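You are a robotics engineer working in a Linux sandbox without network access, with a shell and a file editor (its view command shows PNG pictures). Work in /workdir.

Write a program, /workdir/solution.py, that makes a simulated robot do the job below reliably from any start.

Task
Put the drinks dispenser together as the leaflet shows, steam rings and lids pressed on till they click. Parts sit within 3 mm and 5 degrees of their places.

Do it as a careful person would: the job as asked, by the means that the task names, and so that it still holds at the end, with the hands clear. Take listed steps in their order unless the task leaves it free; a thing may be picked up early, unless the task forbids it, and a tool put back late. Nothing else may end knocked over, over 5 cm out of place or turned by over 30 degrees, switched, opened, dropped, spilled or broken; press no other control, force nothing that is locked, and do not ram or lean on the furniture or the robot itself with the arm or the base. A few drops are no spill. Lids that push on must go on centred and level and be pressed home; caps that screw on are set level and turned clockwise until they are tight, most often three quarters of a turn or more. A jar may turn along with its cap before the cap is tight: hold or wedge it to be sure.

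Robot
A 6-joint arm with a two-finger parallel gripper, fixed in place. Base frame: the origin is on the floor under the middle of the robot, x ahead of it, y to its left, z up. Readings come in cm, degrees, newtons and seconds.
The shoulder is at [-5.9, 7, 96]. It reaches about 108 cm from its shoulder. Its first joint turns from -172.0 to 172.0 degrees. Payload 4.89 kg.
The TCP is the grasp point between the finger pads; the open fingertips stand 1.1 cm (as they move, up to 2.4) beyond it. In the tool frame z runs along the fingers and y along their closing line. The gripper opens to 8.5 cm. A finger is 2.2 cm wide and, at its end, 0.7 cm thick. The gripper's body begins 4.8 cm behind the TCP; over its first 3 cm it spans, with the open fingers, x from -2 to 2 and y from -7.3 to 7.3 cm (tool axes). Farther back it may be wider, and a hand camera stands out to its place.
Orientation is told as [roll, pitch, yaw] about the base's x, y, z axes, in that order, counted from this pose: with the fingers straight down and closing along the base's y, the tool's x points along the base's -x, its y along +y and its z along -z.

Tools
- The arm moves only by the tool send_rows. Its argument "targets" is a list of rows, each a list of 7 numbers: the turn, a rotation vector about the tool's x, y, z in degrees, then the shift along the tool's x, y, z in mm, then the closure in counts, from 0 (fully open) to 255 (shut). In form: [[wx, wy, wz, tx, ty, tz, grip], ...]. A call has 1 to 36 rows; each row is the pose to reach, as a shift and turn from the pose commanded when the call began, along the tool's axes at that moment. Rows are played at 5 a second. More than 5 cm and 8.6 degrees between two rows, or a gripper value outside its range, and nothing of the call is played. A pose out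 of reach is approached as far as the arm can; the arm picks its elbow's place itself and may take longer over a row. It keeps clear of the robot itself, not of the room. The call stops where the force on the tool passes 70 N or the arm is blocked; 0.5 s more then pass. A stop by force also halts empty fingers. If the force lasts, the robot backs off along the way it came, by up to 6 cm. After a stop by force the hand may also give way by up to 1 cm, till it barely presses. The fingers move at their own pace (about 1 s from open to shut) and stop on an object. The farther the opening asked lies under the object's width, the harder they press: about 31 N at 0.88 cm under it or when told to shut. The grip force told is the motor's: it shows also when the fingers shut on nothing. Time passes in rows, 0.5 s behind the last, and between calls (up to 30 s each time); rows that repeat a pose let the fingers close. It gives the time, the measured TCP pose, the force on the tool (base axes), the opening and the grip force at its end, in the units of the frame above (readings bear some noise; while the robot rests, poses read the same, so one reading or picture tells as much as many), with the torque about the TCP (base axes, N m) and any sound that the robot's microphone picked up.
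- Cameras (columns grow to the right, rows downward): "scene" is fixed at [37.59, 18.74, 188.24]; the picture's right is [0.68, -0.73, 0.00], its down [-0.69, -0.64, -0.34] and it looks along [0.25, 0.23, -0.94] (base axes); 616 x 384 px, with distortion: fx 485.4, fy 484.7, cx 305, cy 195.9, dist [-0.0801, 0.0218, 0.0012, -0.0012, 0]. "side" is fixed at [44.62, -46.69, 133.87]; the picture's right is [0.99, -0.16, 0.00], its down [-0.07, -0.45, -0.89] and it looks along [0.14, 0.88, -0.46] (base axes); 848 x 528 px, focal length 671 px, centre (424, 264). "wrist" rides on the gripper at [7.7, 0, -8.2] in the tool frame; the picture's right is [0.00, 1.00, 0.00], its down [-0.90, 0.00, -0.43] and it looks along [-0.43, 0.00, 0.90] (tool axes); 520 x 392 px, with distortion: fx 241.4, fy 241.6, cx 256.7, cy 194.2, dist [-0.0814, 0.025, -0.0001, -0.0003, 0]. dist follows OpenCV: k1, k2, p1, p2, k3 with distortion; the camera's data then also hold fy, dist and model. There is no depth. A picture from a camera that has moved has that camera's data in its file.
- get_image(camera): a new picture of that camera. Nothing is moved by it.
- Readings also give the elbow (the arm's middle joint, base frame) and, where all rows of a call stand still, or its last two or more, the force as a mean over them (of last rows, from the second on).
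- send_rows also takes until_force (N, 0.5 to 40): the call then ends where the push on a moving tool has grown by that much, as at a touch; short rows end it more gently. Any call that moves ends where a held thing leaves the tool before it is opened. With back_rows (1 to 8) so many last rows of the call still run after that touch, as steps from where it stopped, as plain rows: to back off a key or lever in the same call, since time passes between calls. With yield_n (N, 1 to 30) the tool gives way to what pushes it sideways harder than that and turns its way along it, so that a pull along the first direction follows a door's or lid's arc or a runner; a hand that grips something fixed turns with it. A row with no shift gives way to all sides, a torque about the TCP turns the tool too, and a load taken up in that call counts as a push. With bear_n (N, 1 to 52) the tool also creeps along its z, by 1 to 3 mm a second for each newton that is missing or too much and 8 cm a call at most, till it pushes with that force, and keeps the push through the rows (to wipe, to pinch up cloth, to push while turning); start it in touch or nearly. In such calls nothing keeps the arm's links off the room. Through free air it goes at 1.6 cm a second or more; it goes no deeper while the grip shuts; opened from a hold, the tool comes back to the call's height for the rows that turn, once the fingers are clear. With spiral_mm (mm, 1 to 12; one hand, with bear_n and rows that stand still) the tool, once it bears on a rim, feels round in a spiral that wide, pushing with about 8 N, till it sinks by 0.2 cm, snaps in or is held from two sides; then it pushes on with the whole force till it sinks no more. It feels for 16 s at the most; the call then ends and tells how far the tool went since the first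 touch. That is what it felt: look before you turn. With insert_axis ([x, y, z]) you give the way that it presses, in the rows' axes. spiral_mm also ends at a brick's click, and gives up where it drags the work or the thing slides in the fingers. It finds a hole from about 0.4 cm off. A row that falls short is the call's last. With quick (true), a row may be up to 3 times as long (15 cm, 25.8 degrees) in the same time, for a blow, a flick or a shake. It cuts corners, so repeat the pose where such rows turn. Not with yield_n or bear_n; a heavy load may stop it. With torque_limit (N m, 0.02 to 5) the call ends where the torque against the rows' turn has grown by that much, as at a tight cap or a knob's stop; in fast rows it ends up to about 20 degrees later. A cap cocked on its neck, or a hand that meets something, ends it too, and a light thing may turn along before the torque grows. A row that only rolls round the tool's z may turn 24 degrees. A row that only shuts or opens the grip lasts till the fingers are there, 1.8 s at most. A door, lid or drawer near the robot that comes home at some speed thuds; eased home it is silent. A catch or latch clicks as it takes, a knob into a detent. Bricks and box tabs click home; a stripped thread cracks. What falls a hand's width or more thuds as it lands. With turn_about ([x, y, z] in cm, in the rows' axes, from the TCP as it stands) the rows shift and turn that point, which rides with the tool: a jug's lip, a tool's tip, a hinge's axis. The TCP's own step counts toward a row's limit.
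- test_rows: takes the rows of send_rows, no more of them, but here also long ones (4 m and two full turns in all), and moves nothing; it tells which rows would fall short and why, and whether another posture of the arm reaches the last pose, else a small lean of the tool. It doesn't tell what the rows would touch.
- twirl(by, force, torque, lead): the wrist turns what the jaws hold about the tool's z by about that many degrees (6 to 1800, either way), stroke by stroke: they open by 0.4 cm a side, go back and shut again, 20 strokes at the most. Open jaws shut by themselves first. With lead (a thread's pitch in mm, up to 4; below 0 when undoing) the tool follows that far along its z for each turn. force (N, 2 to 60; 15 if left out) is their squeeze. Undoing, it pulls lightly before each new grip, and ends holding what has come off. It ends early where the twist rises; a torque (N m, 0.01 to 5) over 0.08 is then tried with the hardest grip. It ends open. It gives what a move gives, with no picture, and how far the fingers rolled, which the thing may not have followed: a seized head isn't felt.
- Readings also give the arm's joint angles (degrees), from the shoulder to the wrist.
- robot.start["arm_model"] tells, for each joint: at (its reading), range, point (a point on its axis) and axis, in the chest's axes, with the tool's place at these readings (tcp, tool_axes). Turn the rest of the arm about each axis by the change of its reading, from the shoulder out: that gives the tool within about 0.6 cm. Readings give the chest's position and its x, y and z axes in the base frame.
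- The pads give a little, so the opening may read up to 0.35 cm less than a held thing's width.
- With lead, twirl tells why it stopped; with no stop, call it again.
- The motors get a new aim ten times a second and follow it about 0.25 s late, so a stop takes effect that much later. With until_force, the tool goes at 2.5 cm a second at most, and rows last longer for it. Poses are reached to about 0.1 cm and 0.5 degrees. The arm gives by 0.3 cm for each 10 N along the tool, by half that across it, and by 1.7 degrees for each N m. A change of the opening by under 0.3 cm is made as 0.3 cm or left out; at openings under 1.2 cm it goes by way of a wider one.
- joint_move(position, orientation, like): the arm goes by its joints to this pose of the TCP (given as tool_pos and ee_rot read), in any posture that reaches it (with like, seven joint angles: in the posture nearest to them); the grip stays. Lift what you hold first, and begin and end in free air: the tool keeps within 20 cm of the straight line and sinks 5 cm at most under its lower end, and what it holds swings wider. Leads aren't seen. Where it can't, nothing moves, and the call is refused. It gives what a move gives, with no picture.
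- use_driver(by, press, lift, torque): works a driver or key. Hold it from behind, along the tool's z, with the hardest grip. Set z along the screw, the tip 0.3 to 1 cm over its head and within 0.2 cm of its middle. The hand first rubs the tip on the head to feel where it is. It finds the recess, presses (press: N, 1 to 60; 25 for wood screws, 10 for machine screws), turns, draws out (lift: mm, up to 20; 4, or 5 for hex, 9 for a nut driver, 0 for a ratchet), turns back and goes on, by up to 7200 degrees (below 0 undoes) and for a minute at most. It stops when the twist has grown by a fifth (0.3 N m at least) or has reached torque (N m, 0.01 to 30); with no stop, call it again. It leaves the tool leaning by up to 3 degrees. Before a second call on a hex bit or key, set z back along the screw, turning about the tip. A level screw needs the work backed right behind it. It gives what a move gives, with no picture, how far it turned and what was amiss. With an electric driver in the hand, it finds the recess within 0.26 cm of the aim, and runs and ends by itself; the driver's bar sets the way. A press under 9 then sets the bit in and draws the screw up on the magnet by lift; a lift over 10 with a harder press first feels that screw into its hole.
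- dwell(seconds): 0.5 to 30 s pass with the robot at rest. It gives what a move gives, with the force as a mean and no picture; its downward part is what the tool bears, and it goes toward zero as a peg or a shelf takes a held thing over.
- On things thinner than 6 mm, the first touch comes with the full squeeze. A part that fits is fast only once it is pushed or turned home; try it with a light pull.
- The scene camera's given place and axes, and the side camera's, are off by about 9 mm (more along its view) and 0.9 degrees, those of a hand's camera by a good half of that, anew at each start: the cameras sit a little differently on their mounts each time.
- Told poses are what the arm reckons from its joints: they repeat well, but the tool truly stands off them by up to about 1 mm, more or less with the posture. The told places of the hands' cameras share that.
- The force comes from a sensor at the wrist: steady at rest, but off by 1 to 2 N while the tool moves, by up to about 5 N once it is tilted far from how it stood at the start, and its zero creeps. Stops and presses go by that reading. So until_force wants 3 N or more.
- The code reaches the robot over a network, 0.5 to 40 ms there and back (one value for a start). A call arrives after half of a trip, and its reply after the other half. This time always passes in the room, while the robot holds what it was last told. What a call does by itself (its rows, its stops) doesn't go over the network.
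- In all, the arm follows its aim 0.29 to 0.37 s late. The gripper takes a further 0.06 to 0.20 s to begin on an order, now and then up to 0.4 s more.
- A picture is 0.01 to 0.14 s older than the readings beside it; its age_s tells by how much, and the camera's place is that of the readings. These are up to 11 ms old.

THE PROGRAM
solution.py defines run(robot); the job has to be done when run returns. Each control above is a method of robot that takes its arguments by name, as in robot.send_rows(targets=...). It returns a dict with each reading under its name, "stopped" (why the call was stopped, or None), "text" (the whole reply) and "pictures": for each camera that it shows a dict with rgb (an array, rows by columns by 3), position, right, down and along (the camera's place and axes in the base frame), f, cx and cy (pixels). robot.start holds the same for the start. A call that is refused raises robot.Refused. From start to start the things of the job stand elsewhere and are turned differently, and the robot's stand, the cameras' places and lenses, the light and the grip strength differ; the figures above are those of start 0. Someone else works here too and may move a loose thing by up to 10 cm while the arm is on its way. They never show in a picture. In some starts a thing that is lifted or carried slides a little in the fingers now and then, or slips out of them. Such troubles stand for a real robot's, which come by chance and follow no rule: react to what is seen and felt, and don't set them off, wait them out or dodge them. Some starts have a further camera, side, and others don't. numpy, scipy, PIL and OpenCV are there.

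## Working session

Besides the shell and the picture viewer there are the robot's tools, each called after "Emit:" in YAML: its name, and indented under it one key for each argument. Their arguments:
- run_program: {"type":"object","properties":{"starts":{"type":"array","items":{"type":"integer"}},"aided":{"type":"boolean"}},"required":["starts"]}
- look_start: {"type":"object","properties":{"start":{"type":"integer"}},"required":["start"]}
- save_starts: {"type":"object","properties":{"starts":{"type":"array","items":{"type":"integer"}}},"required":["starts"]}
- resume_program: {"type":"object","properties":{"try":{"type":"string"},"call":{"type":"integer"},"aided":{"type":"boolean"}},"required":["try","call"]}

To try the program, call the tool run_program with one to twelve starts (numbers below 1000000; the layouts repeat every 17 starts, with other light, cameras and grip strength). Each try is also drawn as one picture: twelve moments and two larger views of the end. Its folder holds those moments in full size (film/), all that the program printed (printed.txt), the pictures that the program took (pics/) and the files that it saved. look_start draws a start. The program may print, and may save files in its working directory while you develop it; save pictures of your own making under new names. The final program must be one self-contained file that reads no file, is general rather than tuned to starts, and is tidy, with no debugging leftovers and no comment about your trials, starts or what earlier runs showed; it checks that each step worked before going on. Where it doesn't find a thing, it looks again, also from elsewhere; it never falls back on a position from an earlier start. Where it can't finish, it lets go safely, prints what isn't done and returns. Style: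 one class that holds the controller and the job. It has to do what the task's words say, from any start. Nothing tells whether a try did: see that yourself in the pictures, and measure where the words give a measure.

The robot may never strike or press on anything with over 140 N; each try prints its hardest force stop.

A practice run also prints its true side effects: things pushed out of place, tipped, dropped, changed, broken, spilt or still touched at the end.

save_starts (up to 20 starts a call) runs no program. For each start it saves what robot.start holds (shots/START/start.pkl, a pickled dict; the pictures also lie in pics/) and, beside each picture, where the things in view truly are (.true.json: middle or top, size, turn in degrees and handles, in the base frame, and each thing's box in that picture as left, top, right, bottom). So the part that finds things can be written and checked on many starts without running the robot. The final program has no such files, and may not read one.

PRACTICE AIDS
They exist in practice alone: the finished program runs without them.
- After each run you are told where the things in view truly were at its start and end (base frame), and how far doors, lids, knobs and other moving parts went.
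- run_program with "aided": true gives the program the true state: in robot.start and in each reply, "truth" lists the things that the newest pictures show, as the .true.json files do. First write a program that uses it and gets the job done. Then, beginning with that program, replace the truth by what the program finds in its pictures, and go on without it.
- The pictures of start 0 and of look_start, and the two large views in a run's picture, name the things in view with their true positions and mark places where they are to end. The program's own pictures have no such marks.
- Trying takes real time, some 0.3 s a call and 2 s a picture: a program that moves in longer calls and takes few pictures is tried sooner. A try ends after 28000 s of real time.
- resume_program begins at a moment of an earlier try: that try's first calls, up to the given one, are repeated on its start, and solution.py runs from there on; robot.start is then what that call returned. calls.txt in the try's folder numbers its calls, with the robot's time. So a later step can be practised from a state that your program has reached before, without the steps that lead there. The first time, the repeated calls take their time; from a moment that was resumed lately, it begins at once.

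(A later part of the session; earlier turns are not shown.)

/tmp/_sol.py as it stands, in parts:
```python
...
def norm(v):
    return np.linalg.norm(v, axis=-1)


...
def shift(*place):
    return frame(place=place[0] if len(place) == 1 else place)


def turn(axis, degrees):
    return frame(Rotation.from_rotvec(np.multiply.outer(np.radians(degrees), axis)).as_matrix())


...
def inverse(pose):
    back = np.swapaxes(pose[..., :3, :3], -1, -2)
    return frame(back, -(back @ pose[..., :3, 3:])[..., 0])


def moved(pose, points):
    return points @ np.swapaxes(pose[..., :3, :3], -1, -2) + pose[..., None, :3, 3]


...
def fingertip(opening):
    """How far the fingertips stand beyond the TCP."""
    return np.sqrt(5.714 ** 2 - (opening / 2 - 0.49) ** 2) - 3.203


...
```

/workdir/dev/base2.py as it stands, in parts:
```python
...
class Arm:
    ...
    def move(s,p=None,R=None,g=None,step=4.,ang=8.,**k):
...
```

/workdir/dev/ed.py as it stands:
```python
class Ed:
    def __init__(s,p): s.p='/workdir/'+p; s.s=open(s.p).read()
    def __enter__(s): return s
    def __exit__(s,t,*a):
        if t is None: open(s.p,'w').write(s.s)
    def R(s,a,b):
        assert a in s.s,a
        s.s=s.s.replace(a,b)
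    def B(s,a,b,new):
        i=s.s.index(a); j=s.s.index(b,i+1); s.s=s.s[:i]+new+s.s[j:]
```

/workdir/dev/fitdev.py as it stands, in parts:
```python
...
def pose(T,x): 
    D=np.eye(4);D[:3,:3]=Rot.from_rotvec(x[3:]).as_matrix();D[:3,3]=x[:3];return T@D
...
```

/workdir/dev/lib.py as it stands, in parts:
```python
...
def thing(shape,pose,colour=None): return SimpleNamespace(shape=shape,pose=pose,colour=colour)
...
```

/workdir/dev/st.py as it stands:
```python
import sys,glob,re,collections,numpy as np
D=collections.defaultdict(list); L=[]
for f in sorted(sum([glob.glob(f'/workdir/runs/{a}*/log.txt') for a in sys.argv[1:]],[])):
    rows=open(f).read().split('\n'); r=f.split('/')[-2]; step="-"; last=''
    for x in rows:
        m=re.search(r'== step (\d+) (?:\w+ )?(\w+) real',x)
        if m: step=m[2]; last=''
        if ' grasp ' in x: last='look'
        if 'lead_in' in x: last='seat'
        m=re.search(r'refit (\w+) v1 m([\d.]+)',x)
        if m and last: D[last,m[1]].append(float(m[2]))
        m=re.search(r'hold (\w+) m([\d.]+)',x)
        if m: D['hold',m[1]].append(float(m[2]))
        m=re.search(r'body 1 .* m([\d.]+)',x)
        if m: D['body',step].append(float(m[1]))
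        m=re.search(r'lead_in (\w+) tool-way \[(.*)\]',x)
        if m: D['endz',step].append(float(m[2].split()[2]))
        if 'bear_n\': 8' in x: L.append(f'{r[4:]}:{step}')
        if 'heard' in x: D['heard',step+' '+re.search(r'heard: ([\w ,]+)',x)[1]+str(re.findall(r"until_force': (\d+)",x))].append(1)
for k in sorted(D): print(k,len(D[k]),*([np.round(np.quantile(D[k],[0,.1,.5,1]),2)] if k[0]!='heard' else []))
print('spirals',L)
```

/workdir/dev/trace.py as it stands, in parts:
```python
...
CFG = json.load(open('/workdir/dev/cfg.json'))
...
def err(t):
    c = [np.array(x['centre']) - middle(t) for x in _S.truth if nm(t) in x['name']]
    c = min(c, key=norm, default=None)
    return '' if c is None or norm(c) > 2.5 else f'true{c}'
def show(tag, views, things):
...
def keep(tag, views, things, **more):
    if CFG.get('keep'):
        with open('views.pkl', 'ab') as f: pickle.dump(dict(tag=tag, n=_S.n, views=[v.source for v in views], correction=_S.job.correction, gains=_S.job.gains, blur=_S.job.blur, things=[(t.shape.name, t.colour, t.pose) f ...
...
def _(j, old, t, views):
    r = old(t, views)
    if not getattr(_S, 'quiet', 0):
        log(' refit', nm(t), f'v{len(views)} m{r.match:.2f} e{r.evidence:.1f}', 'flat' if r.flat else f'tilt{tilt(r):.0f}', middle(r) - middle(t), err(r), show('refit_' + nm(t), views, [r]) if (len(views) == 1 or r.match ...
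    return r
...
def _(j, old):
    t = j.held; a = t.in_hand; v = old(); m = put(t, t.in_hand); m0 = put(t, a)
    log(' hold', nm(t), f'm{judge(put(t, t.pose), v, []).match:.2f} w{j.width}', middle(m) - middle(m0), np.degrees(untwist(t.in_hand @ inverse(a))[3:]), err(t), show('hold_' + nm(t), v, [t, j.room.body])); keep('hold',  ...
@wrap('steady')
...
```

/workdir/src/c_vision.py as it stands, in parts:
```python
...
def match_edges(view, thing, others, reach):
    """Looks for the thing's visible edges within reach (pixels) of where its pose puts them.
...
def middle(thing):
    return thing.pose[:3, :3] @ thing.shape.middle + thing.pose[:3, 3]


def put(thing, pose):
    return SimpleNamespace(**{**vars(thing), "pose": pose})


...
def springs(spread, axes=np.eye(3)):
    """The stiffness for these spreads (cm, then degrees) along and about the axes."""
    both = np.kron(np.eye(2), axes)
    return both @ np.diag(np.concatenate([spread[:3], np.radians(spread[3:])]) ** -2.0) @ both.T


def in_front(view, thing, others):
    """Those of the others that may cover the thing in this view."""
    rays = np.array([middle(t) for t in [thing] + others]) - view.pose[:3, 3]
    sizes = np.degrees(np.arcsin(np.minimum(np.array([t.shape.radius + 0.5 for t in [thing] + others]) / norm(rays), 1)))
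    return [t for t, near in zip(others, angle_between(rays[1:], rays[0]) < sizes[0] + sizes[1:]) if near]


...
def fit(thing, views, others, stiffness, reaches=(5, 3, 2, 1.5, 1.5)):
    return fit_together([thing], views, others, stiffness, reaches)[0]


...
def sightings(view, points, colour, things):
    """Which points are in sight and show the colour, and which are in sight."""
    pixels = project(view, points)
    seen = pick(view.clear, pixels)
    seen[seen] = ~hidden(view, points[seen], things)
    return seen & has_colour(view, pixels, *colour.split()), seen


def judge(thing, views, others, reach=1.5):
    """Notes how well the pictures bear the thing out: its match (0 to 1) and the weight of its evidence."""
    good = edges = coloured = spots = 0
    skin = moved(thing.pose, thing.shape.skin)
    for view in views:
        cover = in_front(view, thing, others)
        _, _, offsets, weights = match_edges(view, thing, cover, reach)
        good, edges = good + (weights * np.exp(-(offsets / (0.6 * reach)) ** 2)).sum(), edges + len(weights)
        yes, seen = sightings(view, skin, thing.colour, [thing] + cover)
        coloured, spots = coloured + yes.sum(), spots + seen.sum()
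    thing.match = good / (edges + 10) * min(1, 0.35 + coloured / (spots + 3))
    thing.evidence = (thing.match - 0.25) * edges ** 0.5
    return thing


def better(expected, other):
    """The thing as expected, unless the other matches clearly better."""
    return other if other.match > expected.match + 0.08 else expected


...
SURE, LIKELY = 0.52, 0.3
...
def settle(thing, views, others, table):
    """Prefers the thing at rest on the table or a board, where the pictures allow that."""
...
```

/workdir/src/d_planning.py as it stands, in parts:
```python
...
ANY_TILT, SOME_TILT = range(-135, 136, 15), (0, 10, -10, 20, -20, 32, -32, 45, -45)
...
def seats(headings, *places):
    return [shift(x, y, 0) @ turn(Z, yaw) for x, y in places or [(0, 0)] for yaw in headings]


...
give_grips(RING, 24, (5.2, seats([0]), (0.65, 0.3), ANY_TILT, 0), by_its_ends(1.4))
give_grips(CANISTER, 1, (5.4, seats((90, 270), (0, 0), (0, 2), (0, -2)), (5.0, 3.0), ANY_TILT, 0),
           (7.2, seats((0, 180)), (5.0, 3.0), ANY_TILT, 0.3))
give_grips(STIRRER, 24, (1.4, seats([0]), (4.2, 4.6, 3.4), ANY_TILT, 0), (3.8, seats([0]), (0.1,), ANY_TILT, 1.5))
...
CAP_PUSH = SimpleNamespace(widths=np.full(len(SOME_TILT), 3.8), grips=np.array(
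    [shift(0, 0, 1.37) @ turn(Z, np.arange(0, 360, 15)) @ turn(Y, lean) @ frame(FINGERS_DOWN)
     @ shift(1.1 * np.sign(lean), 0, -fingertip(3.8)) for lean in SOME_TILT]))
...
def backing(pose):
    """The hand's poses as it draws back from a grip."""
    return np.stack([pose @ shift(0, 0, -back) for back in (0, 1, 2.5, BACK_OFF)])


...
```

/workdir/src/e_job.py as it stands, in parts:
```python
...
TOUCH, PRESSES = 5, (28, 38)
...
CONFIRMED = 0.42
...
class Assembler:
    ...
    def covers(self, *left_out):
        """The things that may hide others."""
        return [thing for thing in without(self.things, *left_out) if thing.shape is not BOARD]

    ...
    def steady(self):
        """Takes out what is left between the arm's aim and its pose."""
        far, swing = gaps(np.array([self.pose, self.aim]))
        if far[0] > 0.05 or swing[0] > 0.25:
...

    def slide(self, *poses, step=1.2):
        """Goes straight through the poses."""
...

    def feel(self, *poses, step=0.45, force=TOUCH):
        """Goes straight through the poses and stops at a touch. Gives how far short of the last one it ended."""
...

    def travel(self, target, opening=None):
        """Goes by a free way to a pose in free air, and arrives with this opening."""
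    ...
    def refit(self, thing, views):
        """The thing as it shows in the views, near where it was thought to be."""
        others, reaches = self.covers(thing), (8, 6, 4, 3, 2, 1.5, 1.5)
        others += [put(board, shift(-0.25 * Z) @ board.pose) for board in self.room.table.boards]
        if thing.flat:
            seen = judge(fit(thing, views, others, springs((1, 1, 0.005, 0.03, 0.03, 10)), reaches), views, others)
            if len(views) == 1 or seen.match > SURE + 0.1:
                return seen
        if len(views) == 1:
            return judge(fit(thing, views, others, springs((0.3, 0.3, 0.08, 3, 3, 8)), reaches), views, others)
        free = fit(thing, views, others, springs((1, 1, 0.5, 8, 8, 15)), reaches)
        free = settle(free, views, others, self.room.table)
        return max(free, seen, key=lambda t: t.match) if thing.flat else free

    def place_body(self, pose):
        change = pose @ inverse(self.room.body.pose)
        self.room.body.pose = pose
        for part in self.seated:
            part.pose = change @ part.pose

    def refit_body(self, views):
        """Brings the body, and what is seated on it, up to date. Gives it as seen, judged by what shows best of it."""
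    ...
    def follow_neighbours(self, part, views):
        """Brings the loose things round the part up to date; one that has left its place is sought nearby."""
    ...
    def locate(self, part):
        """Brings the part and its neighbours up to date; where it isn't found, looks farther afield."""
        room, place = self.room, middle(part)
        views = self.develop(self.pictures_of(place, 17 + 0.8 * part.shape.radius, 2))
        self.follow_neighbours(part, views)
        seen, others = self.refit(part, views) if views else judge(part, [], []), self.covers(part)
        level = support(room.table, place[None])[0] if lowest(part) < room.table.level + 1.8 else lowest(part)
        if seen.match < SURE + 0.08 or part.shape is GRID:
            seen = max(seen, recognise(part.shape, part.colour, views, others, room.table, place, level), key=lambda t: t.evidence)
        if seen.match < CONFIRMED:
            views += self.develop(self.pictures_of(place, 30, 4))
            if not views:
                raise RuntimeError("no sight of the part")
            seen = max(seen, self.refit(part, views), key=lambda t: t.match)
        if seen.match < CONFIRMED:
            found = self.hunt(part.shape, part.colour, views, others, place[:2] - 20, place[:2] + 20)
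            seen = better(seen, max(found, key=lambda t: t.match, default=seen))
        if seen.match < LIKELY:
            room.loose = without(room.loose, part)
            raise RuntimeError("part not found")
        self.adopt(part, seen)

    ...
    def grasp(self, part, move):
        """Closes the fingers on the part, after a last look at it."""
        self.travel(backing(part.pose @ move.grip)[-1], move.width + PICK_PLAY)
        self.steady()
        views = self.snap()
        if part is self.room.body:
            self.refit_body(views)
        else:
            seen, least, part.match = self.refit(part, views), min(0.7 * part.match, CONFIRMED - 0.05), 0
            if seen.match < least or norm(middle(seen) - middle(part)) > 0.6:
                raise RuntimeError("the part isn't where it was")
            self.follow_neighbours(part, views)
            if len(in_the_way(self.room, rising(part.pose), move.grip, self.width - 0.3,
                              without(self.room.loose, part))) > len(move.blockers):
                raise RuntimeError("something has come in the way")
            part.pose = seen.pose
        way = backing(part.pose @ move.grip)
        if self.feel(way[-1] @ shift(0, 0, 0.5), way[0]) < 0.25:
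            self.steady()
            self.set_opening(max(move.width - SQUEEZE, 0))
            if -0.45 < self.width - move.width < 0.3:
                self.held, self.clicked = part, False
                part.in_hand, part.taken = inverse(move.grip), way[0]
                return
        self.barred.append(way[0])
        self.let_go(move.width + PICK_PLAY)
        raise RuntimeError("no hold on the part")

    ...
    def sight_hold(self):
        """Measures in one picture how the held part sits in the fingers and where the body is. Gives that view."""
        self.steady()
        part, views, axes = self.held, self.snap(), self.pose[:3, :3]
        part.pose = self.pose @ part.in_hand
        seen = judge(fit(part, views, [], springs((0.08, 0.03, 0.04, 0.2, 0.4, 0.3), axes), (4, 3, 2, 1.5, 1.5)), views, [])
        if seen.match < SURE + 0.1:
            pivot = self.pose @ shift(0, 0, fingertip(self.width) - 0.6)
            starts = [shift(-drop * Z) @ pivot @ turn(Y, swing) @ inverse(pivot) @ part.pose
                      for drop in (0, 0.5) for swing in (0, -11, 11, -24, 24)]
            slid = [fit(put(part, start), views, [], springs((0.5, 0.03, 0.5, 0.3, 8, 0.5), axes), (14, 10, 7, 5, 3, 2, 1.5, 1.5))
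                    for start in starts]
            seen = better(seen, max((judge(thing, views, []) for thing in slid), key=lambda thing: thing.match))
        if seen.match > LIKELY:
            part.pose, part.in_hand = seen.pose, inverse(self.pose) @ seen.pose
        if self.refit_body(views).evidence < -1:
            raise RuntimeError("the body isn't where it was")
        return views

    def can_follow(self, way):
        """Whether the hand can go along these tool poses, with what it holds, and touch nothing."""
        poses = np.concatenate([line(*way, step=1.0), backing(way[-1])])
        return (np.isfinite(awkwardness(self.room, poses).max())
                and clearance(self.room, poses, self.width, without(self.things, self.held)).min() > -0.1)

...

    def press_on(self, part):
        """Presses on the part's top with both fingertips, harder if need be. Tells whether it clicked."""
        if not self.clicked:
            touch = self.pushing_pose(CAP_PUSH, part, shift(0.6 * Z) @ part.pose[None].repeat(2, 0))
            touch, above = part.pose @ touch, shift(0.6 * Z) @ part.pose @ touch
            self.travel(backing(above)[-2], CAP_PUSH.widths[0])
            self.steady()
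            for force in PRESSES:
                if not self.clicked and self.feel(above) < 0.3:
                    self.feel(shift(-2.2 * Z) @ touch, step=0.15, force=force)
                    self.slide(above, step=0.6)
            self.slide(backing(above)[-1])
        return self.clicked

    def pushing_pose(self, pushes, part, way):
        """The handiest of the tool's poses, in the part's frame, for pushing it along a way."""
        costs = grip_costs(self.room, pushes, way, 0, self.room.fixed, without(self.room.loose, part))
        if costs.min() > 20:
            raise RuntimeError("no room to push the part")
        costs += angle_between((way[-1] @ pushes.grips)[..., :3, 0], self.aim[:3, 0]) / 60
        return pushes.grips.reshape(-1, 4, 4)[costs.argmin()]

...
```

```bash
cd /workdir/dev && df -h /workdir | tail -1 && python - <<'E'
from ed import Ed
with Ed('src/c_vision.py') as e:
    e.B("def judge(","def better(",'''def judge(thing, views, others, reach=1.5, by_colour=True):
    """Notes how well the pictures bear the thing out: its match (0 to 1) and the weight of its evidence."""
    good = edges = coloured = spots = 0
    skin = moved(thing.pose, thing.shape.skin)
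    for view in views:
        cover = in_front(view, thing, others)
        _, _, offsets, weights = match_edges(view, thing, cover, reach)
        good, edges = good + (weights * np.exp(-(offsets / (0.6 * reach)) ** 2)).sum(), edges + len(weights)
        yes, seen = sightings(view, skin, thing.colour, [thing] + cover)
        coloured, spots = coloured + yes.sum(), spots + seen.sum()
    thing.match = good / (edges + 10) * (min(1, 0.35 + coloured / (spots + 3)) if by_colour else 1)
    thing.evidence = (thing.match - 0.25) * edges ** 0.5
    return thing


''')
with Ed('src/d_planning.py') as e:
    e.R('''(5.0, 3.0), ANY_TILT, 0),
           (7.2, seats((0, 180)), (5.0, 3.0), ANY_TILT, 0.3))''','''(4.6, 5.2, 3.0), ANY_TILT, 0),
           (7.2, seats((0, 180)), (4.0, 5.0), ANY_TILT, 0.9))''')
with Ed('src/e_job.py') as e:
    e.B('''        others, reaches = self.covers(thing), (8''',"    def place_body(",'''        others = self.covers(thing) + [put(board, shift(-0.25 * Z) @ board.pose) for board in self.room.table.boards]

        def fitted(*spread):
            return better(*(judge(fit(thing, views, others, springs(spread), reaches), views, others)
                            for reaches in ((2, 2, 1.5, 1.5), (8, 6, 4, 3, 2, 1.5, 1.5))), margin=0.02)

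        if len(views) == 1:
            return fitted(1, 1, 0.005, 0.03, 0.03, 10) if thing.flat else fitted(0.3, 0.3, 0.08, 3, 3, 8)
        seen = [fitted(1, 1, 0.005, 0.03, 0.03, 10)] if thing.flat else []
        if not seen or seen[0].match < SURE + 0.1:
            seen.append(settle(fitted(1, 1, 0.5, 8, 8, 15), views, others, self.room.table))
        return better(seen[0], seen[-1], margin=0.03)

''')
    e.B('''            seen, least, part.match = self.refit(part, views), min(''','''            self.follow_neighbours(part, views)
            if len(in_the''','''            seen, part.match = judge(self.refit(part, views), views, self.covers(part), by_colour=False), 0
            if seen.match < LIKELY or norm(middle(seen) - middle(part)) > 0.6:
                self.barred.append(part.pose @ move.grip)
                raise RuntimeError("the part isn't where it was")
''')
    e.B('''        seen = judge(fit(part, views, [], springs((0.08''','''    def can_follow(''','''
        def fitted(start, spread, reaches):
            return judge(fit(put(part, start), views, [], springs(spread, axes), reaches), views, [], by_colour=False)

        seen = fitted(part.pose, (0.08, 0.03, 0.04, 0.2, 0.4, 0.3), (4, 3, 2, 1.5, 1.5))
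        if seen.match < SURE + 0.1:
            pivot = self.pose @ shift(0, 0, fingertip(self.width) - 0.6)
            starts = [shift(-drop * Z) @ pivot @ turn(Y, swing) @ inverse(pivot) @ part.pose
                      for drop in (0, 0.5) for swing in (0, -11, 11, -24, 24)]
            slid = max((fitted(start, (0.5, 0.03, 0.5, 0.3, 8, 0.5), (14, 10, 7, 5, 3, 2, 1.5, 1.5)) for start in starts),
                       key=lambda thing: thing.match)
            seen = better(seen, slid) if slid.match > CONFIRMED else seen
        if seen.match > LIKELY:
            part.pose, part.in_hand = seen.pose, inverse(self.pose) @ seen.pose
        if self.refit_body(views).evidence < -2:
            raise RuntimeError("the body isn't where it was")
        return views

''')
    e.B("    def press_on(","    def pushing_pose(",'''    def press_on(self, part):
        """Presses on the part's top with both fingertips, harder if need be. Tells whether it has clicked."""
        touch = part.pose @ self.pushing_pose(CAP_PUSH, part, shift(0.6 * Z) @ part.pose[None].repeat(2, 0))
        above = shift(0.6 * Z) @ touch
        self.travel(backing(above)[-2], CAP_PUSH.widths[0])
        self.steady()
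        for force in PRESSES:
            if self.feel(above) < 0.3:
                self.feel(shift(-2.2 * Z) @ touch, step=0.15, force=force)
                self.slide(above, step=0.6)
            if self.clicked:
                break
        self.slide(backing(above)[-1])
        return self.clicked

''')
with Ed('src/c_vision.py') as e:
    e.R("def better(expected, other):","def better(expected, other, margin=0.08):")
    e.R("expected.match + 0.08 else","expected.match + margin else")
with Ed('dev/trace.py') as e:
    e.R("f'v{len(views)} m{r.match:.2f} e{r.evidence:.1f}',","f'v{len(views)} m{r.match:.2f} e{r.evidence:.1f} g{judge(put(r, r.pose), views, j.covers(t), by_colour=False).match:.2f}',")
    e.R("m{judge(put(t, t.pose), v, []).match:.2f} w","m{judge(put(t, t.pose), v, [], by_colour=False).match:.2f} w")
    e.R("[3:]), err(t), show('hold_'","[3:]), err(t), err(put(t, j.pose @ a)).replace('true', 'was'), err(j.room.body).replace('true', 'body'), show('hold_'")
    e.R("    if CFG.get('keep'):","    if CFG.get('keep') and len(views) == 1:")
with Ed('dev/st.py') as e:
    e.R("""r'refit (\\w+) v1 m([\\d.]+)',x)
        if m and last: D[last,m[1]].append(float(m[2]))""","""r'refit (\\w+) v1 m([\\d.]+) \\S+ g([\\d.]+)',x)
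        if m and last: D[last,m[1]].append(float(m[3 if last=='look' else 2]))""")
E
echo '{"stop":20,"errors":12,"keep":1,"verbose":0}' > cfg.json; cd .. && python dev/build.py dev/trace.py && python -c "import solution"
```

```text
/dev/vda        252G  2.9G   79G   4% /
```

Emit:
run_program:
  starts: [3,4,6,8,9,10,11,12,13,15,16]
  aided: true

```text
start 3: the program ran to its end; ended at 1059 s after 547 calls; force stops 0; side effects: none; picture: runs/023_start3/film.png
truly, at the start (base frame, cm): drinks dispenser body middle [56.3, 42.5, 81.9], turned -131.0 degrees; drip pan middle [81.9, 30.3, 75.7], turned -45.0 degrees; drip grid middle [73.7, 23.5, 75.5], turned -45.0 degrees; red nozzle middle [70.7, 38.6, 76.6], turned -36.0 degrees; mixing funnel middle [62.5, 25.0, 76.7], turned -45.0 degrees; orange canister middle [50.4, 65.5, 78.3], turned 80.0 degrees; powder stirrer middle [27.1, 78.1, 77.8], turned -141.0 degrees; red nozzle middle [74.2, 32.2, 76.6], turned -45.0 degrees; mixing funnel middle [89.4, 16.6, 76.2], turned 121.0 degrees; cocoa canister middle [37.9, 70.2, 78.3], turned -48.0 degrees; powder stirrer middle [29.5, 62.7, 77.8], turned -48.0 degrees; red nozzle middle [84.0, 22.5, 76.6], turned -45.0 degrees; mixing funnel middle [80.9, 6.8, 75.7], turned -83.0 degrees; tea canister middle [38.6, 85.4, 77.3], turned -135.0 degrees; powder stirrer middle [41.0, 56.2, 77.8], turned 121.0 degrees; steam ring middle [57.7, 20.2, 75.7], turned -45.0 degrees
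truly, at the end (base frame, cm): drinks dispenser body middle [59.2, 45.1, 81.9], turned -122.0 degrees; drip pan middle [53.2, 48.9, 75.9], turned -121.0 degrees; drip grid middle [55.1, 47.7, 76.5], turned -122.0 degrees; red nozzle middle [59.5, 54.1, 85.1], turned -24.0 degrees; mixing funnel middle [59.5, 54.1, 87.4], turned 24.0 degrees; orange canister middle [64.2, 51.1, 92.3], turned -122.0 degrees; powder stirrer middle [58.4, 36.5, 92.2], turned 148.0 degrees; red nozzle middle [55.3, 47.4, 85.1], turned -20.0 degrees; mixing funnel middle [55.2, 47.4, 87.4], turned 148.0 degrees; cocoa canister middle [60.1, 44.5, 92.3], turned -122.0 degrees; powder stirrer middle [62.5, 43.0, 92.2], turned -122.0 degrees; red nozzle middle [51.5, 40.9, 85.1], turned -15.0 degrees; mixing funnel middle [51.5, 40.8, 87.4], turned -46.0 degrees; tea canister middle [56.0, 38.0, 92.3], turned -122.0 degrees; powder stirrer middle [66.7, 49.6, 92.2], turned 148.0 degrees; steam ring middle [59.5, 54.1, 89.2], turned -23.0 degrees
The dispenser is assembled.
t1059 real1397 cpu75 rss242 1:no hold on the part; 1:no hold on the part

start 4: the program ran to its end; ended at 1961 s after 1055 calls; force stops 0; side effects: none; picture: runs/023_start4/film.png
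truly, at the start (base frame, cm): drinks dispenser body middle [61.7, 53.6, 81.9], turned -133.0 degrees; drip pan middle [92.5, 40.9, 75.7], turned -45.0 degrees; drip grid middle [84.3, 34.1, 75.5], turned -45.0 degrees; red nozzle middle [72.2, 47.3, 75.2], turned -133.0 degrees; mixing funnel middle [73.1, 35.6, 76.7], turned -45.0 degrees; orange canister middle [55.2, 75.0, 78.3], turned -45.0 degrees; powder stirrer middle [24.8, 85.6, 75.3], turned -119.0 degrees; red nozzle middle [104.8, 30.2, 75.2], turned -99.0 degrees; mixing funnel middle [79.5, 29.3, 76.7], turned -45.0 degrees; cocoa canister middle [48.8, 81.3, 78.3], turned -45.0 degrees; powder stirrer middle [38.5, 72.1, 77.8], turned -139.0 degrees; red nozzle middle [97.6, 24.2, 75.6], turned 90.0 degrees; mixing funnel middle [85.8, 22.9, 76.7], turned -45.0 degrees; tea canister middle [45.2, 93.7, 78.3], turned -150.0 degrees; powder stirrer middle [47.3, 67.1, 77.8], turned -45.0 degrees; steam ring middle [68.3, 30.8, 75.7], turned -45.0 degrees
truly, at the end (base frame, cm): drinks dispenser body middle [61.1, 52.9, 81.9], turned -109.0 degrees; drip pan middle [54.4, 55.2, 75.9], turned -109.0 degrees; drip grid middle [56.5, 54.4, 76.5], turned 71.0 degrees; mixing funnel middle [59.4, 61.6, 87.4], turned -98.0 degrees; orange canister middle [76.9, 32.3, 78.3], turned 91.0 degrees; powder stirrer middle [62.3, 44.3, 92.2], turned -20.0 degrees; red nozzle middle [54.3, 47.0, 85.1], turned -109.0 degrees; mixing funnel middle [56.9, 54.3, 87.4], turned 13.0 degrees; cocoa canister middle [62.2, 52.6, 92.3], turned -109.0 degrees; powder stirrer middle [74.1, 32.2, 78.2], turned 18.0 degrees; red nozzle middle [56.9, 54.3, 85.1], turned 115.0 degrees; mixing funnel middle [54.2, 47.0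, 87.4], turned -13.0 degrees; tea canister middle [59.6, 45.2, 92.3], turned -109.0 degrees; powder stirrer middle [64.8, 51.6, 92.2], turned -19.0 degrees; steam ring middle [59.3, 61.6, 89.2], turned -61.0 degrees; orange canister lid middle [74.1, 32.2, 82.3], turned -89.0 degrees
ABORT
t1961 real2459 cpu220 rss246 5:no grip on the part; 5:part not found; 5:the part isn't where it was; 5:no hold on the part; 5:no hold on the part; 5:the part isn't where it was; 5:the part isn't where it was; 5:the part isn't where it was; 5:the part isn't where it was; 5:no hold on the part; 5:the part isn't where it was; 5:the part isn't where it was; 5:the part isn't where it was

start 6: the program ran to its end; ended at 1223 s after 633 calls; force stops 0; side effects: none; picture: runs/023_start6/film.png
truly, at the start (base frame, cm): drinks dispenser body middle [60.4, 48.6, 81.9], turned -152.0 degrees; drip pan middle [85.4, 33.8, 75.7], turned -45.0 degrees; drip grid middle [77.2, 27.0, 75.5], turned -45.0 degrees; red nozzle middle [74.1, 39.5, 76.6], turned -45.0 degrees; mixing funnel middle [66.0, 28.6, 76.7], turned -45.0 degrees; orange canister middle [48.1, 68.6, 78.3], turned -45.0 degrees; powder stirrer middle [21.9, 81.5, 76.8], turned 48.0 degrees; red nozzle middle [89.6, 16.3, 75.6], turned 38.0 degrees; mixing funnel middle [72.4, 22.2, 76.7], turned -45.0 degrees; cocoa canister middle [41.7, 75.0, 78.3], turned -45.0 degrees; powder stirrer middle [33.8, 67.0, 77.8], turned -45.0 degrees; red nozzle middle [95.5, 17.6, 75.6], turned -42.0 degrees; mixing funnel middle [78.8, 15.8, 76.7], turned -45.0 degrees; tea canister middle [35.4, 81.3, 78.3], turned -45.0 degrees; powder stirrer middle [42.6, 52.1, 76.8], turned 137.0 degrees; steam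 ring middle [61.1, 21.9, 75.7], turned 50.0 degrees
truly, at the end (base frame, cm): drinks dispenser body middle [57.5, 45.7, 81.9], turned -161.0 degrees; drip pan middle [55.2, 52.5, 75.9], turned -162.0 degrees; drip grid middle [55.9, 50.3, 76.5], turned 18.0 degrees; mixing funnel middle [63.3, 52.5, 87.4], turned -22.0 degrees; orange canister middle [65.3, 47.1, 92.3], turned -162.0 degrees; powder stirrer middle [58.8, 41.9, 92.2], turned 9.0 degrees; red nozzle middle [56.2, 49.9, 85.1], turned 77.0 degrees; mixing funnel middle [56.3, 49.9, 87.4], turned -20.0 degrees; cocoa canister middle [57.9, 44.6, 92.3], turned -161.0 degrees; powder stirrer middle [66.3, 44.4, 92.2], turned -63.0 degrees; red nozzle middle [48.8, 47.4, 85.1], turned 94.0 degrees; mixing funnel middle [48.8, 47.5, 87.4], turned -8.0 degrees; tea canister middle [50.5, 42.2, 92.3], turned -161.0 degrees; powder stirrer middle [51.4, 39.5, 92.2], turned 110.0 degrees; steam ring middle [63.4, 52.4, 89.8], turned 132.0 degrees; orange canister lid middle [66.2, 44.4, 96.4], turned -162.0 degrees
Not done: the click of a steam ring
t1223 real1582 cpu89 rss245 8:the part slipped out

start 8: the program ran to its end; ended at 789 s after 415 calls; force stops 0; side effects: none; picture: runs/023_start8/film.png
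truly, at the start (base frame, cm): drinks dispenser body middle [60.4, 45.5, 81.9], turned -42.0 degrees; drip pan middle [86.3, 27.1, 75.7], turned -50.0 degrees; drip grid middle [77.6, 21.0, 75.5], turned -50.0 degrees; red nozzle middle [75.5, 33.7, 76.6], turned -50.0 degrees; mixing funnel middle [89.3, 8.1, 76.2], turned -145.0 degrees; orange canister middle [48.1, 61.5, 78.3], turned -45.0 degrees; powder stirrer middle [29.8, 74.9, 77.8], turned -52.0 degrees; red nozzle middle [78.9, 29.7, 76.6], turned -50.0 degrees; mixing funnel middle [72.4, 16.6, 76.7], turned -50.0 degrees; cocoa canister middle [41.7, 67.9, 78.3], turned -45.0 degrees; powder stirrer middle [33.8, 60.0, 77.8], turned -45.0 degrees; red nozzle middle [87.8, 19.2, 76.6], turned -50.0 degrees; mixing funnel middle [78.2, 9.7, 76.7], turned -50.0 degrees; tea canister middle [39.9, 79.2, 78.3], turned 156.0 degrees; powder stirrer middle [43.8, 51.9, 77.8], turned 40.0 degrees; steam ring middle [63.3, 18.4, 75.7], turned 147.0 degrees
truly, at the end (base frame, cm): drinks dispenser body middle [60.4, 45.5, 81.9], turned -42.0 degrees; drip pan middle [55.7, 40.2, 75.9], turned -42.0 degrees; drip grid middle [57.2, 41.8, 76.5], turned -42.0 degrees; red nozzle middle [51.5, 47.3, 85.1], turned -25.0 degrees; mixing funnel middle [63.1, 37.0, 87.4], turned -74.0 degrees; orange canister middle [48.1, 61.5, 78.3], turned -45.0 degrees; powder stirrer middle [29.8, 74.9, 77.8], turned -52.0 degrees; red nozzle middle [57.2, 42.1, 85.1], turned 26.0 degrees; mixing funnel middle [51.4, 47.3, 87.4], turned -24.0 degrees; cocoa canister middle [41.7, 67.9, 78.3], turned -45.0 degrees; powder stirrer middle [33.8, 60.0, 77.8], turned -45.0 degrees; red nozzle middle [63.1, 36.9, 85.1], turned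 -26.0 degrees; mixing funnel middle [66.6, 11.9, 76.7], turned -28.0 degrees; tea canister middle [39.9, 79.2, 78.3], turned 156.0 degrees; powder stirrer middle [43.8, 51.9, 77.8], turned 40.0 degrees; steam ring middle [51.4, 47.3, 89.2], turned 169.0 degrees
ABORT
t789 real1206 cpu72 rss245 9:the part didn't go in; 9:no grip on the part; 9:no grip on the part; 9:no grip on the part; 9:no grip on the part; 9:no grip on the part; 9:no grip on the part; 9:no grip on the part; 9:no grip on the part; 9:no grip on the part; 9:no grip on the part; 9:no grip on the part; 9:no grip on the part

start 9: the program ran to its end; ended at 1143 s after 556 calls; force stops 0; side effects: none; picture: runs/023_start9/film.png
truly, at the start (base frame, cm): drinks dispenser body middle [58.2, 50.1, 81.9], turned -125.0 degrees; drip pan middle [87.9, 37.7, 75.7], turned -40.0 degrees; drip grid middle [80.4, 30.2, 75.5], turned -40.0 degrees; red nozzle middle [69.9, 43.2, 75.2], turned -51.0 degrees; mixing funnel middle [93.7, 21.2, 75.7], turned 67.0 degrees; orange canister middle [53.1, 75.5, 78.3], turned 135.0 degrees; powder stirrer middle [26.5, 82.9, 77.3], turned 158.0 degrees; red nozzle middle [80.1, 39.0, 76.6], turned -40.0 degrees; mixing funnel middle [76.1, 25.0, 76.7], turned -40.0 degrees; cocoa canister middle [45.3, 78.5, 78.3], turned -45.0 degrees; powder stirrer middle [37.3, 70.6, 77.8], turned -45.0 degrees; red nozzle middle [87.4, 14.8, 75.6], turned 171.0 degrees; mixing funnel middle [83.0, 19.2, 76.7], turned -40.0 degrees; tea canister middle [42.4, 90.9, 78.3], turned -144.0 degrees; powder stirrer middle [44.8, 64.5, 77.8], turned -14.0 degrees; steam ring middle [64.8, 25.5, 75.7], turned -40.0 degrees
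truly, at the end (base frame, cm): drinks dispenser body middle [58.4, 49.9, 81.9], turned -119.0 degrees; drip pan middle [52.1, 53.4, 75.9], turned -118.0 degrees; drip grid middle [54.2, 52.4, 76.5], turned 62.0 degrees; red nozzle middle [58.2, 58.9, 85.1], turned 1.0 degrees; mixing funnel middle [50.8, 45.3, 87.4], turned 81.0 degrees; orange canister middle [63.2, 56.3, 92.3], turned -119.0 degrees; powder stirrer middle [58.2, 41.3, 92.2], turned 151.0 degrees; red nozzle middle [54.5, 52.2, 85.1], turned -30.0 degrees; mixing funnel middle [58.2, 58.9, 87.4], turned 20.0 degrees; cocoa canister middle [59.5, 49.4, 92.3], turned -119.0 degrees; powder stirrer middle [61.9, 48.1, 92.2], turned -29.0 degrees; red nozzle middle [50.8, 45.3, 85.1], turned -158.0 degrees; mixing funnel middle [54.5, 52.2, 87.4], turned -12.0 degrees; tea canister middle [55.6, 42.7, 92.3], turned -119.0 degrees; powder stirrer middle [65.7, 55.0, 92.2], turned -29.0 degrees; steam ring middle [58.2, 58.9, 89.2], turned -6.0 degrees
The dispenser is assembled.
t1143 real1696 cpu81 rss244

start 10: the program ran to its end; ended at 877 s after 473 calls; force stops 0; side effects: none; picture: runs/023_start10/film.png
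truly, at the start (base frame, cm): drinks dispenser body middle [67.0, 49.7, 81.9], turned -47.0 degrees; drip pan middle [92.5, 33.8, 75.7], turned -45.0 degrees; drip grid middle [84.3, 27.0, 75.5], turned -45.0 degrees; red nozzle middle [81.2, 39.5, 76.6], turned -45.0 degrees; mixing funnel middle [73.1, 28.6, 76.7], turned -45.0 degrees; orange canister middle [55.2, 68.6, 78.3], turned -45.0 degrees; powder stirrer middle [34.5, 73.4, 77.8], turned -45.0 degrees; red nozzle middle [96.0, 15.4, 75.6], turned -56.0 degrees; mixing funnel middle [79.5, 22.2, 76.7], turned -45.0 degrees; cocoa canister middle [48.8, 75.0, 78.3], turned -45.0 degrees; powder stirrer middle [40.9, 67.0, 77.8], turned -45.0 degrees; red nozzle middle [72.2, 19.4, 76.6], turned 120.0 degrees; mixing funnel middle [85.8, 15.8, 76.7], turned -45.0 degrees; tea canister middle [45.8, 85.5, 78.3], turned -35.0 degrees; powder stirrer middle [42.9, 55.8, 77.8], turned 121.0 degrees; steam ring middle [82.8, 6.4, 75.4], turned 147.0 degrees
truly, at the end (base frame, cm): drinks dispenser body middle [67.0, 49.7, 81.9], turned -47.0 degrees; drip pan middle [61.8, 44.8, 75.9], turned -47.0 degrees; drip grid middle [63.5, 46.3, 76.5], turned 133.0 degrees; red nozzle middle [58.5, 52.4, 85.1], turned -32.0 degrees; mixing funnel middle [58.5, 52.3, 87.4], turned -9.0 degrees; orange canister middle [62.5, 56.1, 92.3], turned -47.0 degrees; powder stirrer middle [75.2, 46.6, 92.2], turned -45.0 degrees; red nozzle middle [69.0, 40.9, 85.1], turned -36.0 degrees; mixing funnel middle [63.7, 46.6, 87.4], turned -59.0 degrees; cocoa canister middle [67.8, 50.4, 92.3], turned -47.0 degrees; powder stirrer middle [69.9, 52.3, 92.2], turned -47.0 degrees; red nozzle middle [63.8, 46.6, 85.1], turned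 148.0 degrees; mixing funnel middle [69.0, 40.8, 87.4], turned -26.0 degrees; tea canister middle [73.2, 44.7, 92.3], turned -47.0 degrees; powder stirrer middle [64.5, 57.9, 92.2], turned 132.0 degrees; steam ring middle [63.7, 46.6, 89.2], turned -173.0 degrees
The dispenser is assembled.
t877 real1233 cpu66 rss244

start 11: the program ran to its end; ended at 1019 s after 536 calls; force stops 0; side effects: none; picture: runs/023_start11/film.png
truly, at the start (base frame, cm): drinks dispenser body middle [69.5, -27.9, 81.9], turned -136.0 degrees; drip pan middle [52.3, -54.9, 75.7], turned -135.0 degrees; drip grid middle [45.5, -46.6, 75.5], turned -135.0 degrees; red nozzle middle [58.0, -43.6, 76.6], turned -135.0 degrees; mixing funnel middle [47.2, -35.5, 76.7], turned -135.0 degrees; orange canister middle [86.6, -16.1, 78.3], turned -136.0 degrees; powder stirrer middle [94.9, 7.5, 77.8], turned 112.0 degrees; red nozzle middle [54.3, -47.3, 76.6], turned -135.0 degrees; mixing funnel middle [40.8, -41.8, 76.7], turned -135.0 degrees; cocoa canister middle [93.1, -9.8, 78.3], turned -136.0 degrees; powder stirrer middle [85.4, -1.7, 77.8], turned -136.0 degrees; red nozzle middle [36.8, -46.7, 76.6], turned -76.0 degrees; mixing funnel middle [37.7, -62.4, 75.7], turned 80.0 degrees; tea canister middle [99.6, -3.6, 78.3], turned -136.0 degrees; powder stirrer middle [60.4, -13.9, 76.8], turned 167.0 degrees; steam ring middle [42.4, -30.6, 75.7], turned -135.0 degrees
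truly, at the end (base frame, cm): drinks dispenser body middle [69.5, -27.9, 81.9], turned -136.0 degrees; drip pan middle [64.6, -22.6, 75.9], turned -136.0 degrees; drip grid middle [66.2, -24.2, 76.5], turned 44.0 degrees; red nozzle middle [72.1, -19.2, 85.1], turned -109.0 degrees; mixing funnel middle [72.1, -19.3, 87.4], turned -108.0 degrees; orange canister middle [75.9, -23.3, 92.3], turned -136.0 degrees; powder stirrer middle [66.7, -36.1, 92.2], turned 136.0 degrees; red nozzle middle [66.5, -24.6, 85.1], turned -111.0 degrees; mixing funnel middle [66.5, -24.5, 87.4], turned -112.0 degrees; cocoa canister middle [70.3, -28.7, 92.3], turned -136.0 degrees; powder stirrer middle [77.8, -25.3, 92.2], turned -136.0 degrees; red nozzle middle [60.7, -30.0, 85.1], turned -50.0 degrees; mixing funnel middle [60.7, -30.0, 87.4], turned 156.0 degrees; tea canister middle [64.7, -34.1, 92.3], turned -136.0 degrees; powder stirrer middle [72.3, -30.8, 92.2], turned 134.0 degrees; steam ring middle [72.1, -19.3, 89.2], turned -110.0 degrees
The dispenser is assembled.
t1019 real1547 cpu77 rss248

start 12: the program ran to its end; ended at 937 s after 491 calls; force stops 0; side effects: none; picture: runs/023_start12/film.png
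truly, at the start (base frame, cm): drinks dispenser body middle [56.0, 46.2, 81.9], turned -46.0 degrees; drip pan middle [80.5, 28.8, 75.7], turned -44.0 degrees; drip grid middle [72.5, 21.8, 75.5], turned -44.0 degrees; red nozzle middle [69.1, 34.2, 76.6], turned -44.0 degrees; mixing funnel middle [61.3, 23.1, 76.7], turned -44.0 degrees; orange canister middle [44.5, 65.6, 78.3], turned -44.0 degrees; powder stirrer middle [17.6, 77.4, 76.8], turned 130.0 degrees; red nozzle middle [74.3, 11.8, 76.6], turned 8.0 degrees; mixing funnel middle [89.8, 15.8, 75.7], turned 9.0 degrees; cocoa canister middle [38.1, 72.0, 78.3], turned -44.0 degrees; powder stirrer middle [30.2, 64.0, 77.8], turned -44.0 degrees; red nozzle middle [88.0, 12.5, 75.2], turned 19.0 degrees; mixing funnel middle [74.8, 0.8, 75.7], turned 137.0 degrees; tea canister middle [31.6, 78.3, 78.3], turned -44.0 degrees; powder stirrer middle [36.6, 57.7, 77.8], turned -44.0 degrees; steam ring middle [56.6, 18.2, 75.7], turned -44.0 degrees
truly, at the end (base frame, cm): drinks dispenser body middle [56.0, 46.2, 81.9], turned -46.0 degrees; drip pan middle [50.7, 41.1, 75.9], turned -47.0 degrees; drip grid middle [52.4, 42.6, 76.5], turned -47.0 degrees; red nozzle middle [47.2, 48.6, 85.1], turned -24.0 degrees; mixing funnel middle [47.3, 48.6, 87.4], turned -20.0 degrees; orange canister middle [51.3, 52.6, 92.3], turned -47.0 degrees; powder stirrer middle [64.0, 43.2, 92.2], turned 44.0 degrees; red nozzle middle [52.7, 43.0, 85.1], turned 44.0 degrees; mixing funnel middle [52.7, 42.9, 87.4], turned 65.0 degrees; cocoa canister middle [56.7, 46.9, 92.3], turned -46.0 degrees; powder stirrer middle [58.7, 48.8, 92.2], turned -45.0 degrees; red nozzle middle [58.2, 37.4, 85.1], turned 86.0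 degrees; mixing funnel middle [58.1, 37.3, 87.4], turned -163.0 degrees; tea canister middle [62.1, 41.3, 92.3], turned -46.0 degrees; powder stirrer middle [53.4, 54.5, 92.2], turned -47.0 degrees; steam ring middle [47.3, 48.6, 89.2], turned -18.0 degrees
Not done: grey drip grid
t937 real1381 cpu81 rss242

start 13: the program ran to its end; ended at 1029 s after 490 calls; force stops 0; side effects: none; picture: runs/023_start13/film.png
truly, at the start (base frame, cm): drinks dispenser body middle [66.1, 49.5, 81.9], turned -50.0 degrees; drip pan middle [92.5, 33.8, 75.7], turned -45.0 degrees; drip grid middle [84.3, 27.0, 75.5], turned -45.0 degrees; red nozzle middle [83.1, 43.1, 76.6], turned 54.0 degrees; mixing funnel middle [73.1, 28.6, 76.7], turned -45.0 degrees; orange canister middle [55.2, 68.6, 78.3], turned -45.0 degrees; powder stirrer middle [29.2, 80.0, 76.8], turned 150.0 degrees; red nozzle middle [90.8, 9.8, 75.6], turned 155.0 degrees; mixing funnel middle [79.5, 22.2, 76.7], turned -45.0 degrees; cocoa canister middle [48.8, 75.0, 78.3], turned -45.0 degrees; powder stirrer middle [40.9, 67.0, 77.8], turned -45.0 degrees; red nozzle middle [87.0, 6.3, 75.6], turned 156.0 degrees; mixing funnel middle [103.2, 23.5, 75.7], turned -125.0 degrees; tea canister middle [42.4, 81.3, 78.3], turned -45.0 degrees; powder stirrer middle [44.6, 61.0, 77.8], turned 72.0 degrees; steam ring middle [68.3, 23.8, 75.7], turned -45.0 degrees
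truly, at the end (base frame, cm): drinks dispenser body middle [66.1, 49.5, 81.9], turned -50.0 degrees; drip pan middle [60.5, 45.0, 75.9], turned -50.0 degrees; drip grid middle [62.2, 46.4, 76.5], turned 130.0 degrees; red nozzle middle [57.6, 52.5, 85.1], turned 84.0 degrees; mixing funnel middle [57.6, 52.5, 87.4], turned -23.0 degrees; orange canister middle [61.8, 56.1, 92.3], turned -50.0 degrees; powder stirrer middle [29.2, 80.0, 76.8], turned 150.0 degrees; red nozzle middle [62.6, 46.6, 85.1], turned -173.0 degrees; mixing funnel middle [62.6, 46.6, 87.4], turned -28.0 degrees; cocoa canister middle [66.9, 50.2, 92.3], turned -50.0 degrees; powder stirrer middle [40.9, 67.0, 77.8], turned -45.0 degrees; red nozzle middle [67.5, 40.6, 85.1], turned -177.0 degrees; mixing funnel middle [67.5, 40.6, 87.4], turned -115.0 degrees; tea canister middle [71.8, 44.2, 92.3], turned -50.0 degrees; powder stirrer middle [44.6, 61.0, 77.8], turned 72.0 degrees; steam ring middle [57.6, 52.5, 89.2], turned -25.0 degrees
ABORT
t1029 real1529 cpu235 rss245 8:no hold on the part; 14:part not found; 14:no grip on the part; 14:no grip on the part; 14:no grip on the part; 14:no grip on the part; 14:no grip on the part; 14:no grip on the part; 14:no grip on the part; 14:no grip on the part; 14:no grip on the part; 14:no grip on the part; 14:no grip on the part

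start 15: the program ran to its end; ended at 261 s after 138 calls; force stops 0; side effects: none; picture: runs/023_start15/film.png
truly, at the start (base frame, cm): drinks dispenser body middle [69.6, 61.1, 81.9], turned 153.0 degrees; drip pan middle [92.5, 40.9, 75.7], turned -45.0 degrees; drip grid middle [84.3, 34.1, 75.5], turned -45.0 degrees; red nozzle middle [81.2, 46.5, 76.6], turned -45.0 degrees; mixing funnel middle [73.1, 35.6, 76.7], turned -45.0 degrees; orange canister middle [55.2, 75.7, 78.3], turned -45.0 degrees; powder stirrer middle [30.5, 87.3, 76.8], turned -12.0 degrees; red nozzle middle [84.9, 42.8, 76.6], turned -45.0 degrees; mixing funnel middle [79.5, 29.3, 76.7], turned -45.0 degrees; cocoa canister middle [48.8, 82.0, 78.3], turned -45.0 degrees; powder stirrer middle [40.9, 74.1, 77.8], turned -45.0 degrees; red nozzle middle [100.5, 28.1, 75.6], turned 141.0 degrees; mixing funnel middle [94.7, 21.8, 75.7], turned 87.0 degrees; tea canister middle [42.4, 88.4, 78.3], turned -45.0 degrees; powder stirrer middle [36.8, 59.3, 77.8], turned -121.0 degrees; steam ring middle [68.3, 30.8, 75.7], turned -45.0 degrees
truly, at the end (base frame, cm): drinks dispenser body middle [69.6, 61.1, 81.9], turned 153.0 degrees; drip pan middle [92.5, 40.9, 75.7], turned -45.0 degrees; drip grid middle [84.3, 34.1, 75.5], turned -45.0 degrees; red nozzle middle [81.2, 46.5, 76.6], turned -45.0 degrees; mixing funnel middle [73.1, 35.6, 76.7], turned -45.0 degrees; orange canister middle [55.2, 75.7, 78.3], turned -45.0 degrees; powder stirrer middle [30.5, 87.3, 76.8], turned -12.0 degrees; red nozzle middle [84.9, 42.8, 76.6], turned -45.0 degrees; mixing funnel middle [79.5, 29.3, 76.7], turned -45.0 degrees; cocoa canister middle [48.8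, 82.0, 78.3], turned -45.0 degrees; powder stirrer middle [40.9, 74.1, 77.8], turned -45.0 degrees; red nozzle middle [100.5, 28.1, 75.6], turned 141.0 degrees; mixing funnel middle [94.7, 21.8, 75.7], turned 87.0 degrees; tea canister middle [42.4, 88.4, 78.3], turned -45.0 degrees; powder stirrer middle [36.8, 59.3, 77.8], turned -121.0 degrees; steam ring middle [68.3, 30.8, 75.7], turned -45.0 degrees
ABORT
t260 real357 cpu43 rss247 0:no grip on the part; 0:no grip on the part; 0:no grip on the part; 0:no grip on the part; 0:no grip on the part; 0:no grip on the part; 0:no grip on the part; 0:no grip on the part; 0:no grip on the part; 0:no grip on the part; 0:no grip on the part; 0:no grip on the part; 0:no grip on the part

start 16: the program ran to its end; ended at 1135 s after 568 calls; force stops 0; side effects: none; picture: runs/023_start16/film.png
truly, at the start (base frame, cm): drinks dispenser body middle [65.6, 43.0, 81.9], turned -45.0 degrees; drip pan middle [92.5, 26.7, 75.7], turned -45.0 degrees; drip grid middle [84.3, 19.9, 75.5], turned -45.0 degrees; red nozzle middle [81.3, 39.1, 75.2], turned -140.0 degrees; mixing funnel middle [73.1, 21.5, 76.7], turned -45.0 degrees; orange canister middle [55.2, 61.5, 78.3], turned -45.0 degrees; powder stirrer middle [32.7, 67.0, 77.8], turned -148.0 degrees; red nozzle middle [96.0, 8.6, 75.6], turned 66.0 degrees; mixing funnel middle [79.5, 15.1, 76.7], turned -45.0 degrees; cocoa canister middle [48.8, 67.9, 78.3], turned -45.0 degrees; powder stirrer middle [40.9, 60.0, 77.8], turned -45.0 degrees; red nozzle middle [103.4, 16.8, 75.6], turned 46.0 degrees; mixing funnel middle [85.8, 8.8, 76.7], turned -45.0 degrees; tea canister middle [42.4, 74.2, 78.3], turned -45.0 degrees; powder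 stirrer middle [44.6, 47.0, 77.8], turned -111.0 degrees; steam ring middle [68.3, 16.7, 75.7], turned -45.0 degrees
truly, at the end (base frame, cm): drinks dispenser body middle [65.6, 42.9, 81.9], turned -45.0 degrees; drip pan middle [60.5, 37.8, 75.9], turned -45.0 degrees; drip grid middle [62.1, 39.4, 76.5], turned 135.0 degrees; red nozzle middle [56.8, 45.3, 85.1], turned 118.0 degrees; mixing funnel middle [56.8, 45.4, 87.4], turned -22.0 degrees; orange canister middle [60.8, 49.2, 92.3], turned -45.0 degrees; powder stirrer middle [74.0, 40.2, 92.2], turned 135.0 degrees; red nozzle middle [62.4, 39.8, 85.1], turned 90.0 degrees; mixing funnel middle [62.4, 39.8, 87.4], turned -19.0 degrees; cocoa canister middle [66.4, 43.7, 92.3], turned -44.0 degrees; powder stirrer middle [68.4, 45.7, 92.2], turned -35.0 degrees; red nozzle middle [68.0, 34.1, 85.1], turned 60.0 degrees; mixing funnel middle [68.0, 34.1, 87.4], turned -23.0 degrees; tea canister middle [72.0, 38.3, 92.3], turned -45.0 degrees; powder stirrer middle [62.8, 51.2, 92.2], turned -134.0 degrees; steam ring middle [56.8, 45.4, 89.2], turned -17.0 degrees
The dispenser is assembled.
t1136 real1529 cpu88 rss246 2:the part slipped out
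```

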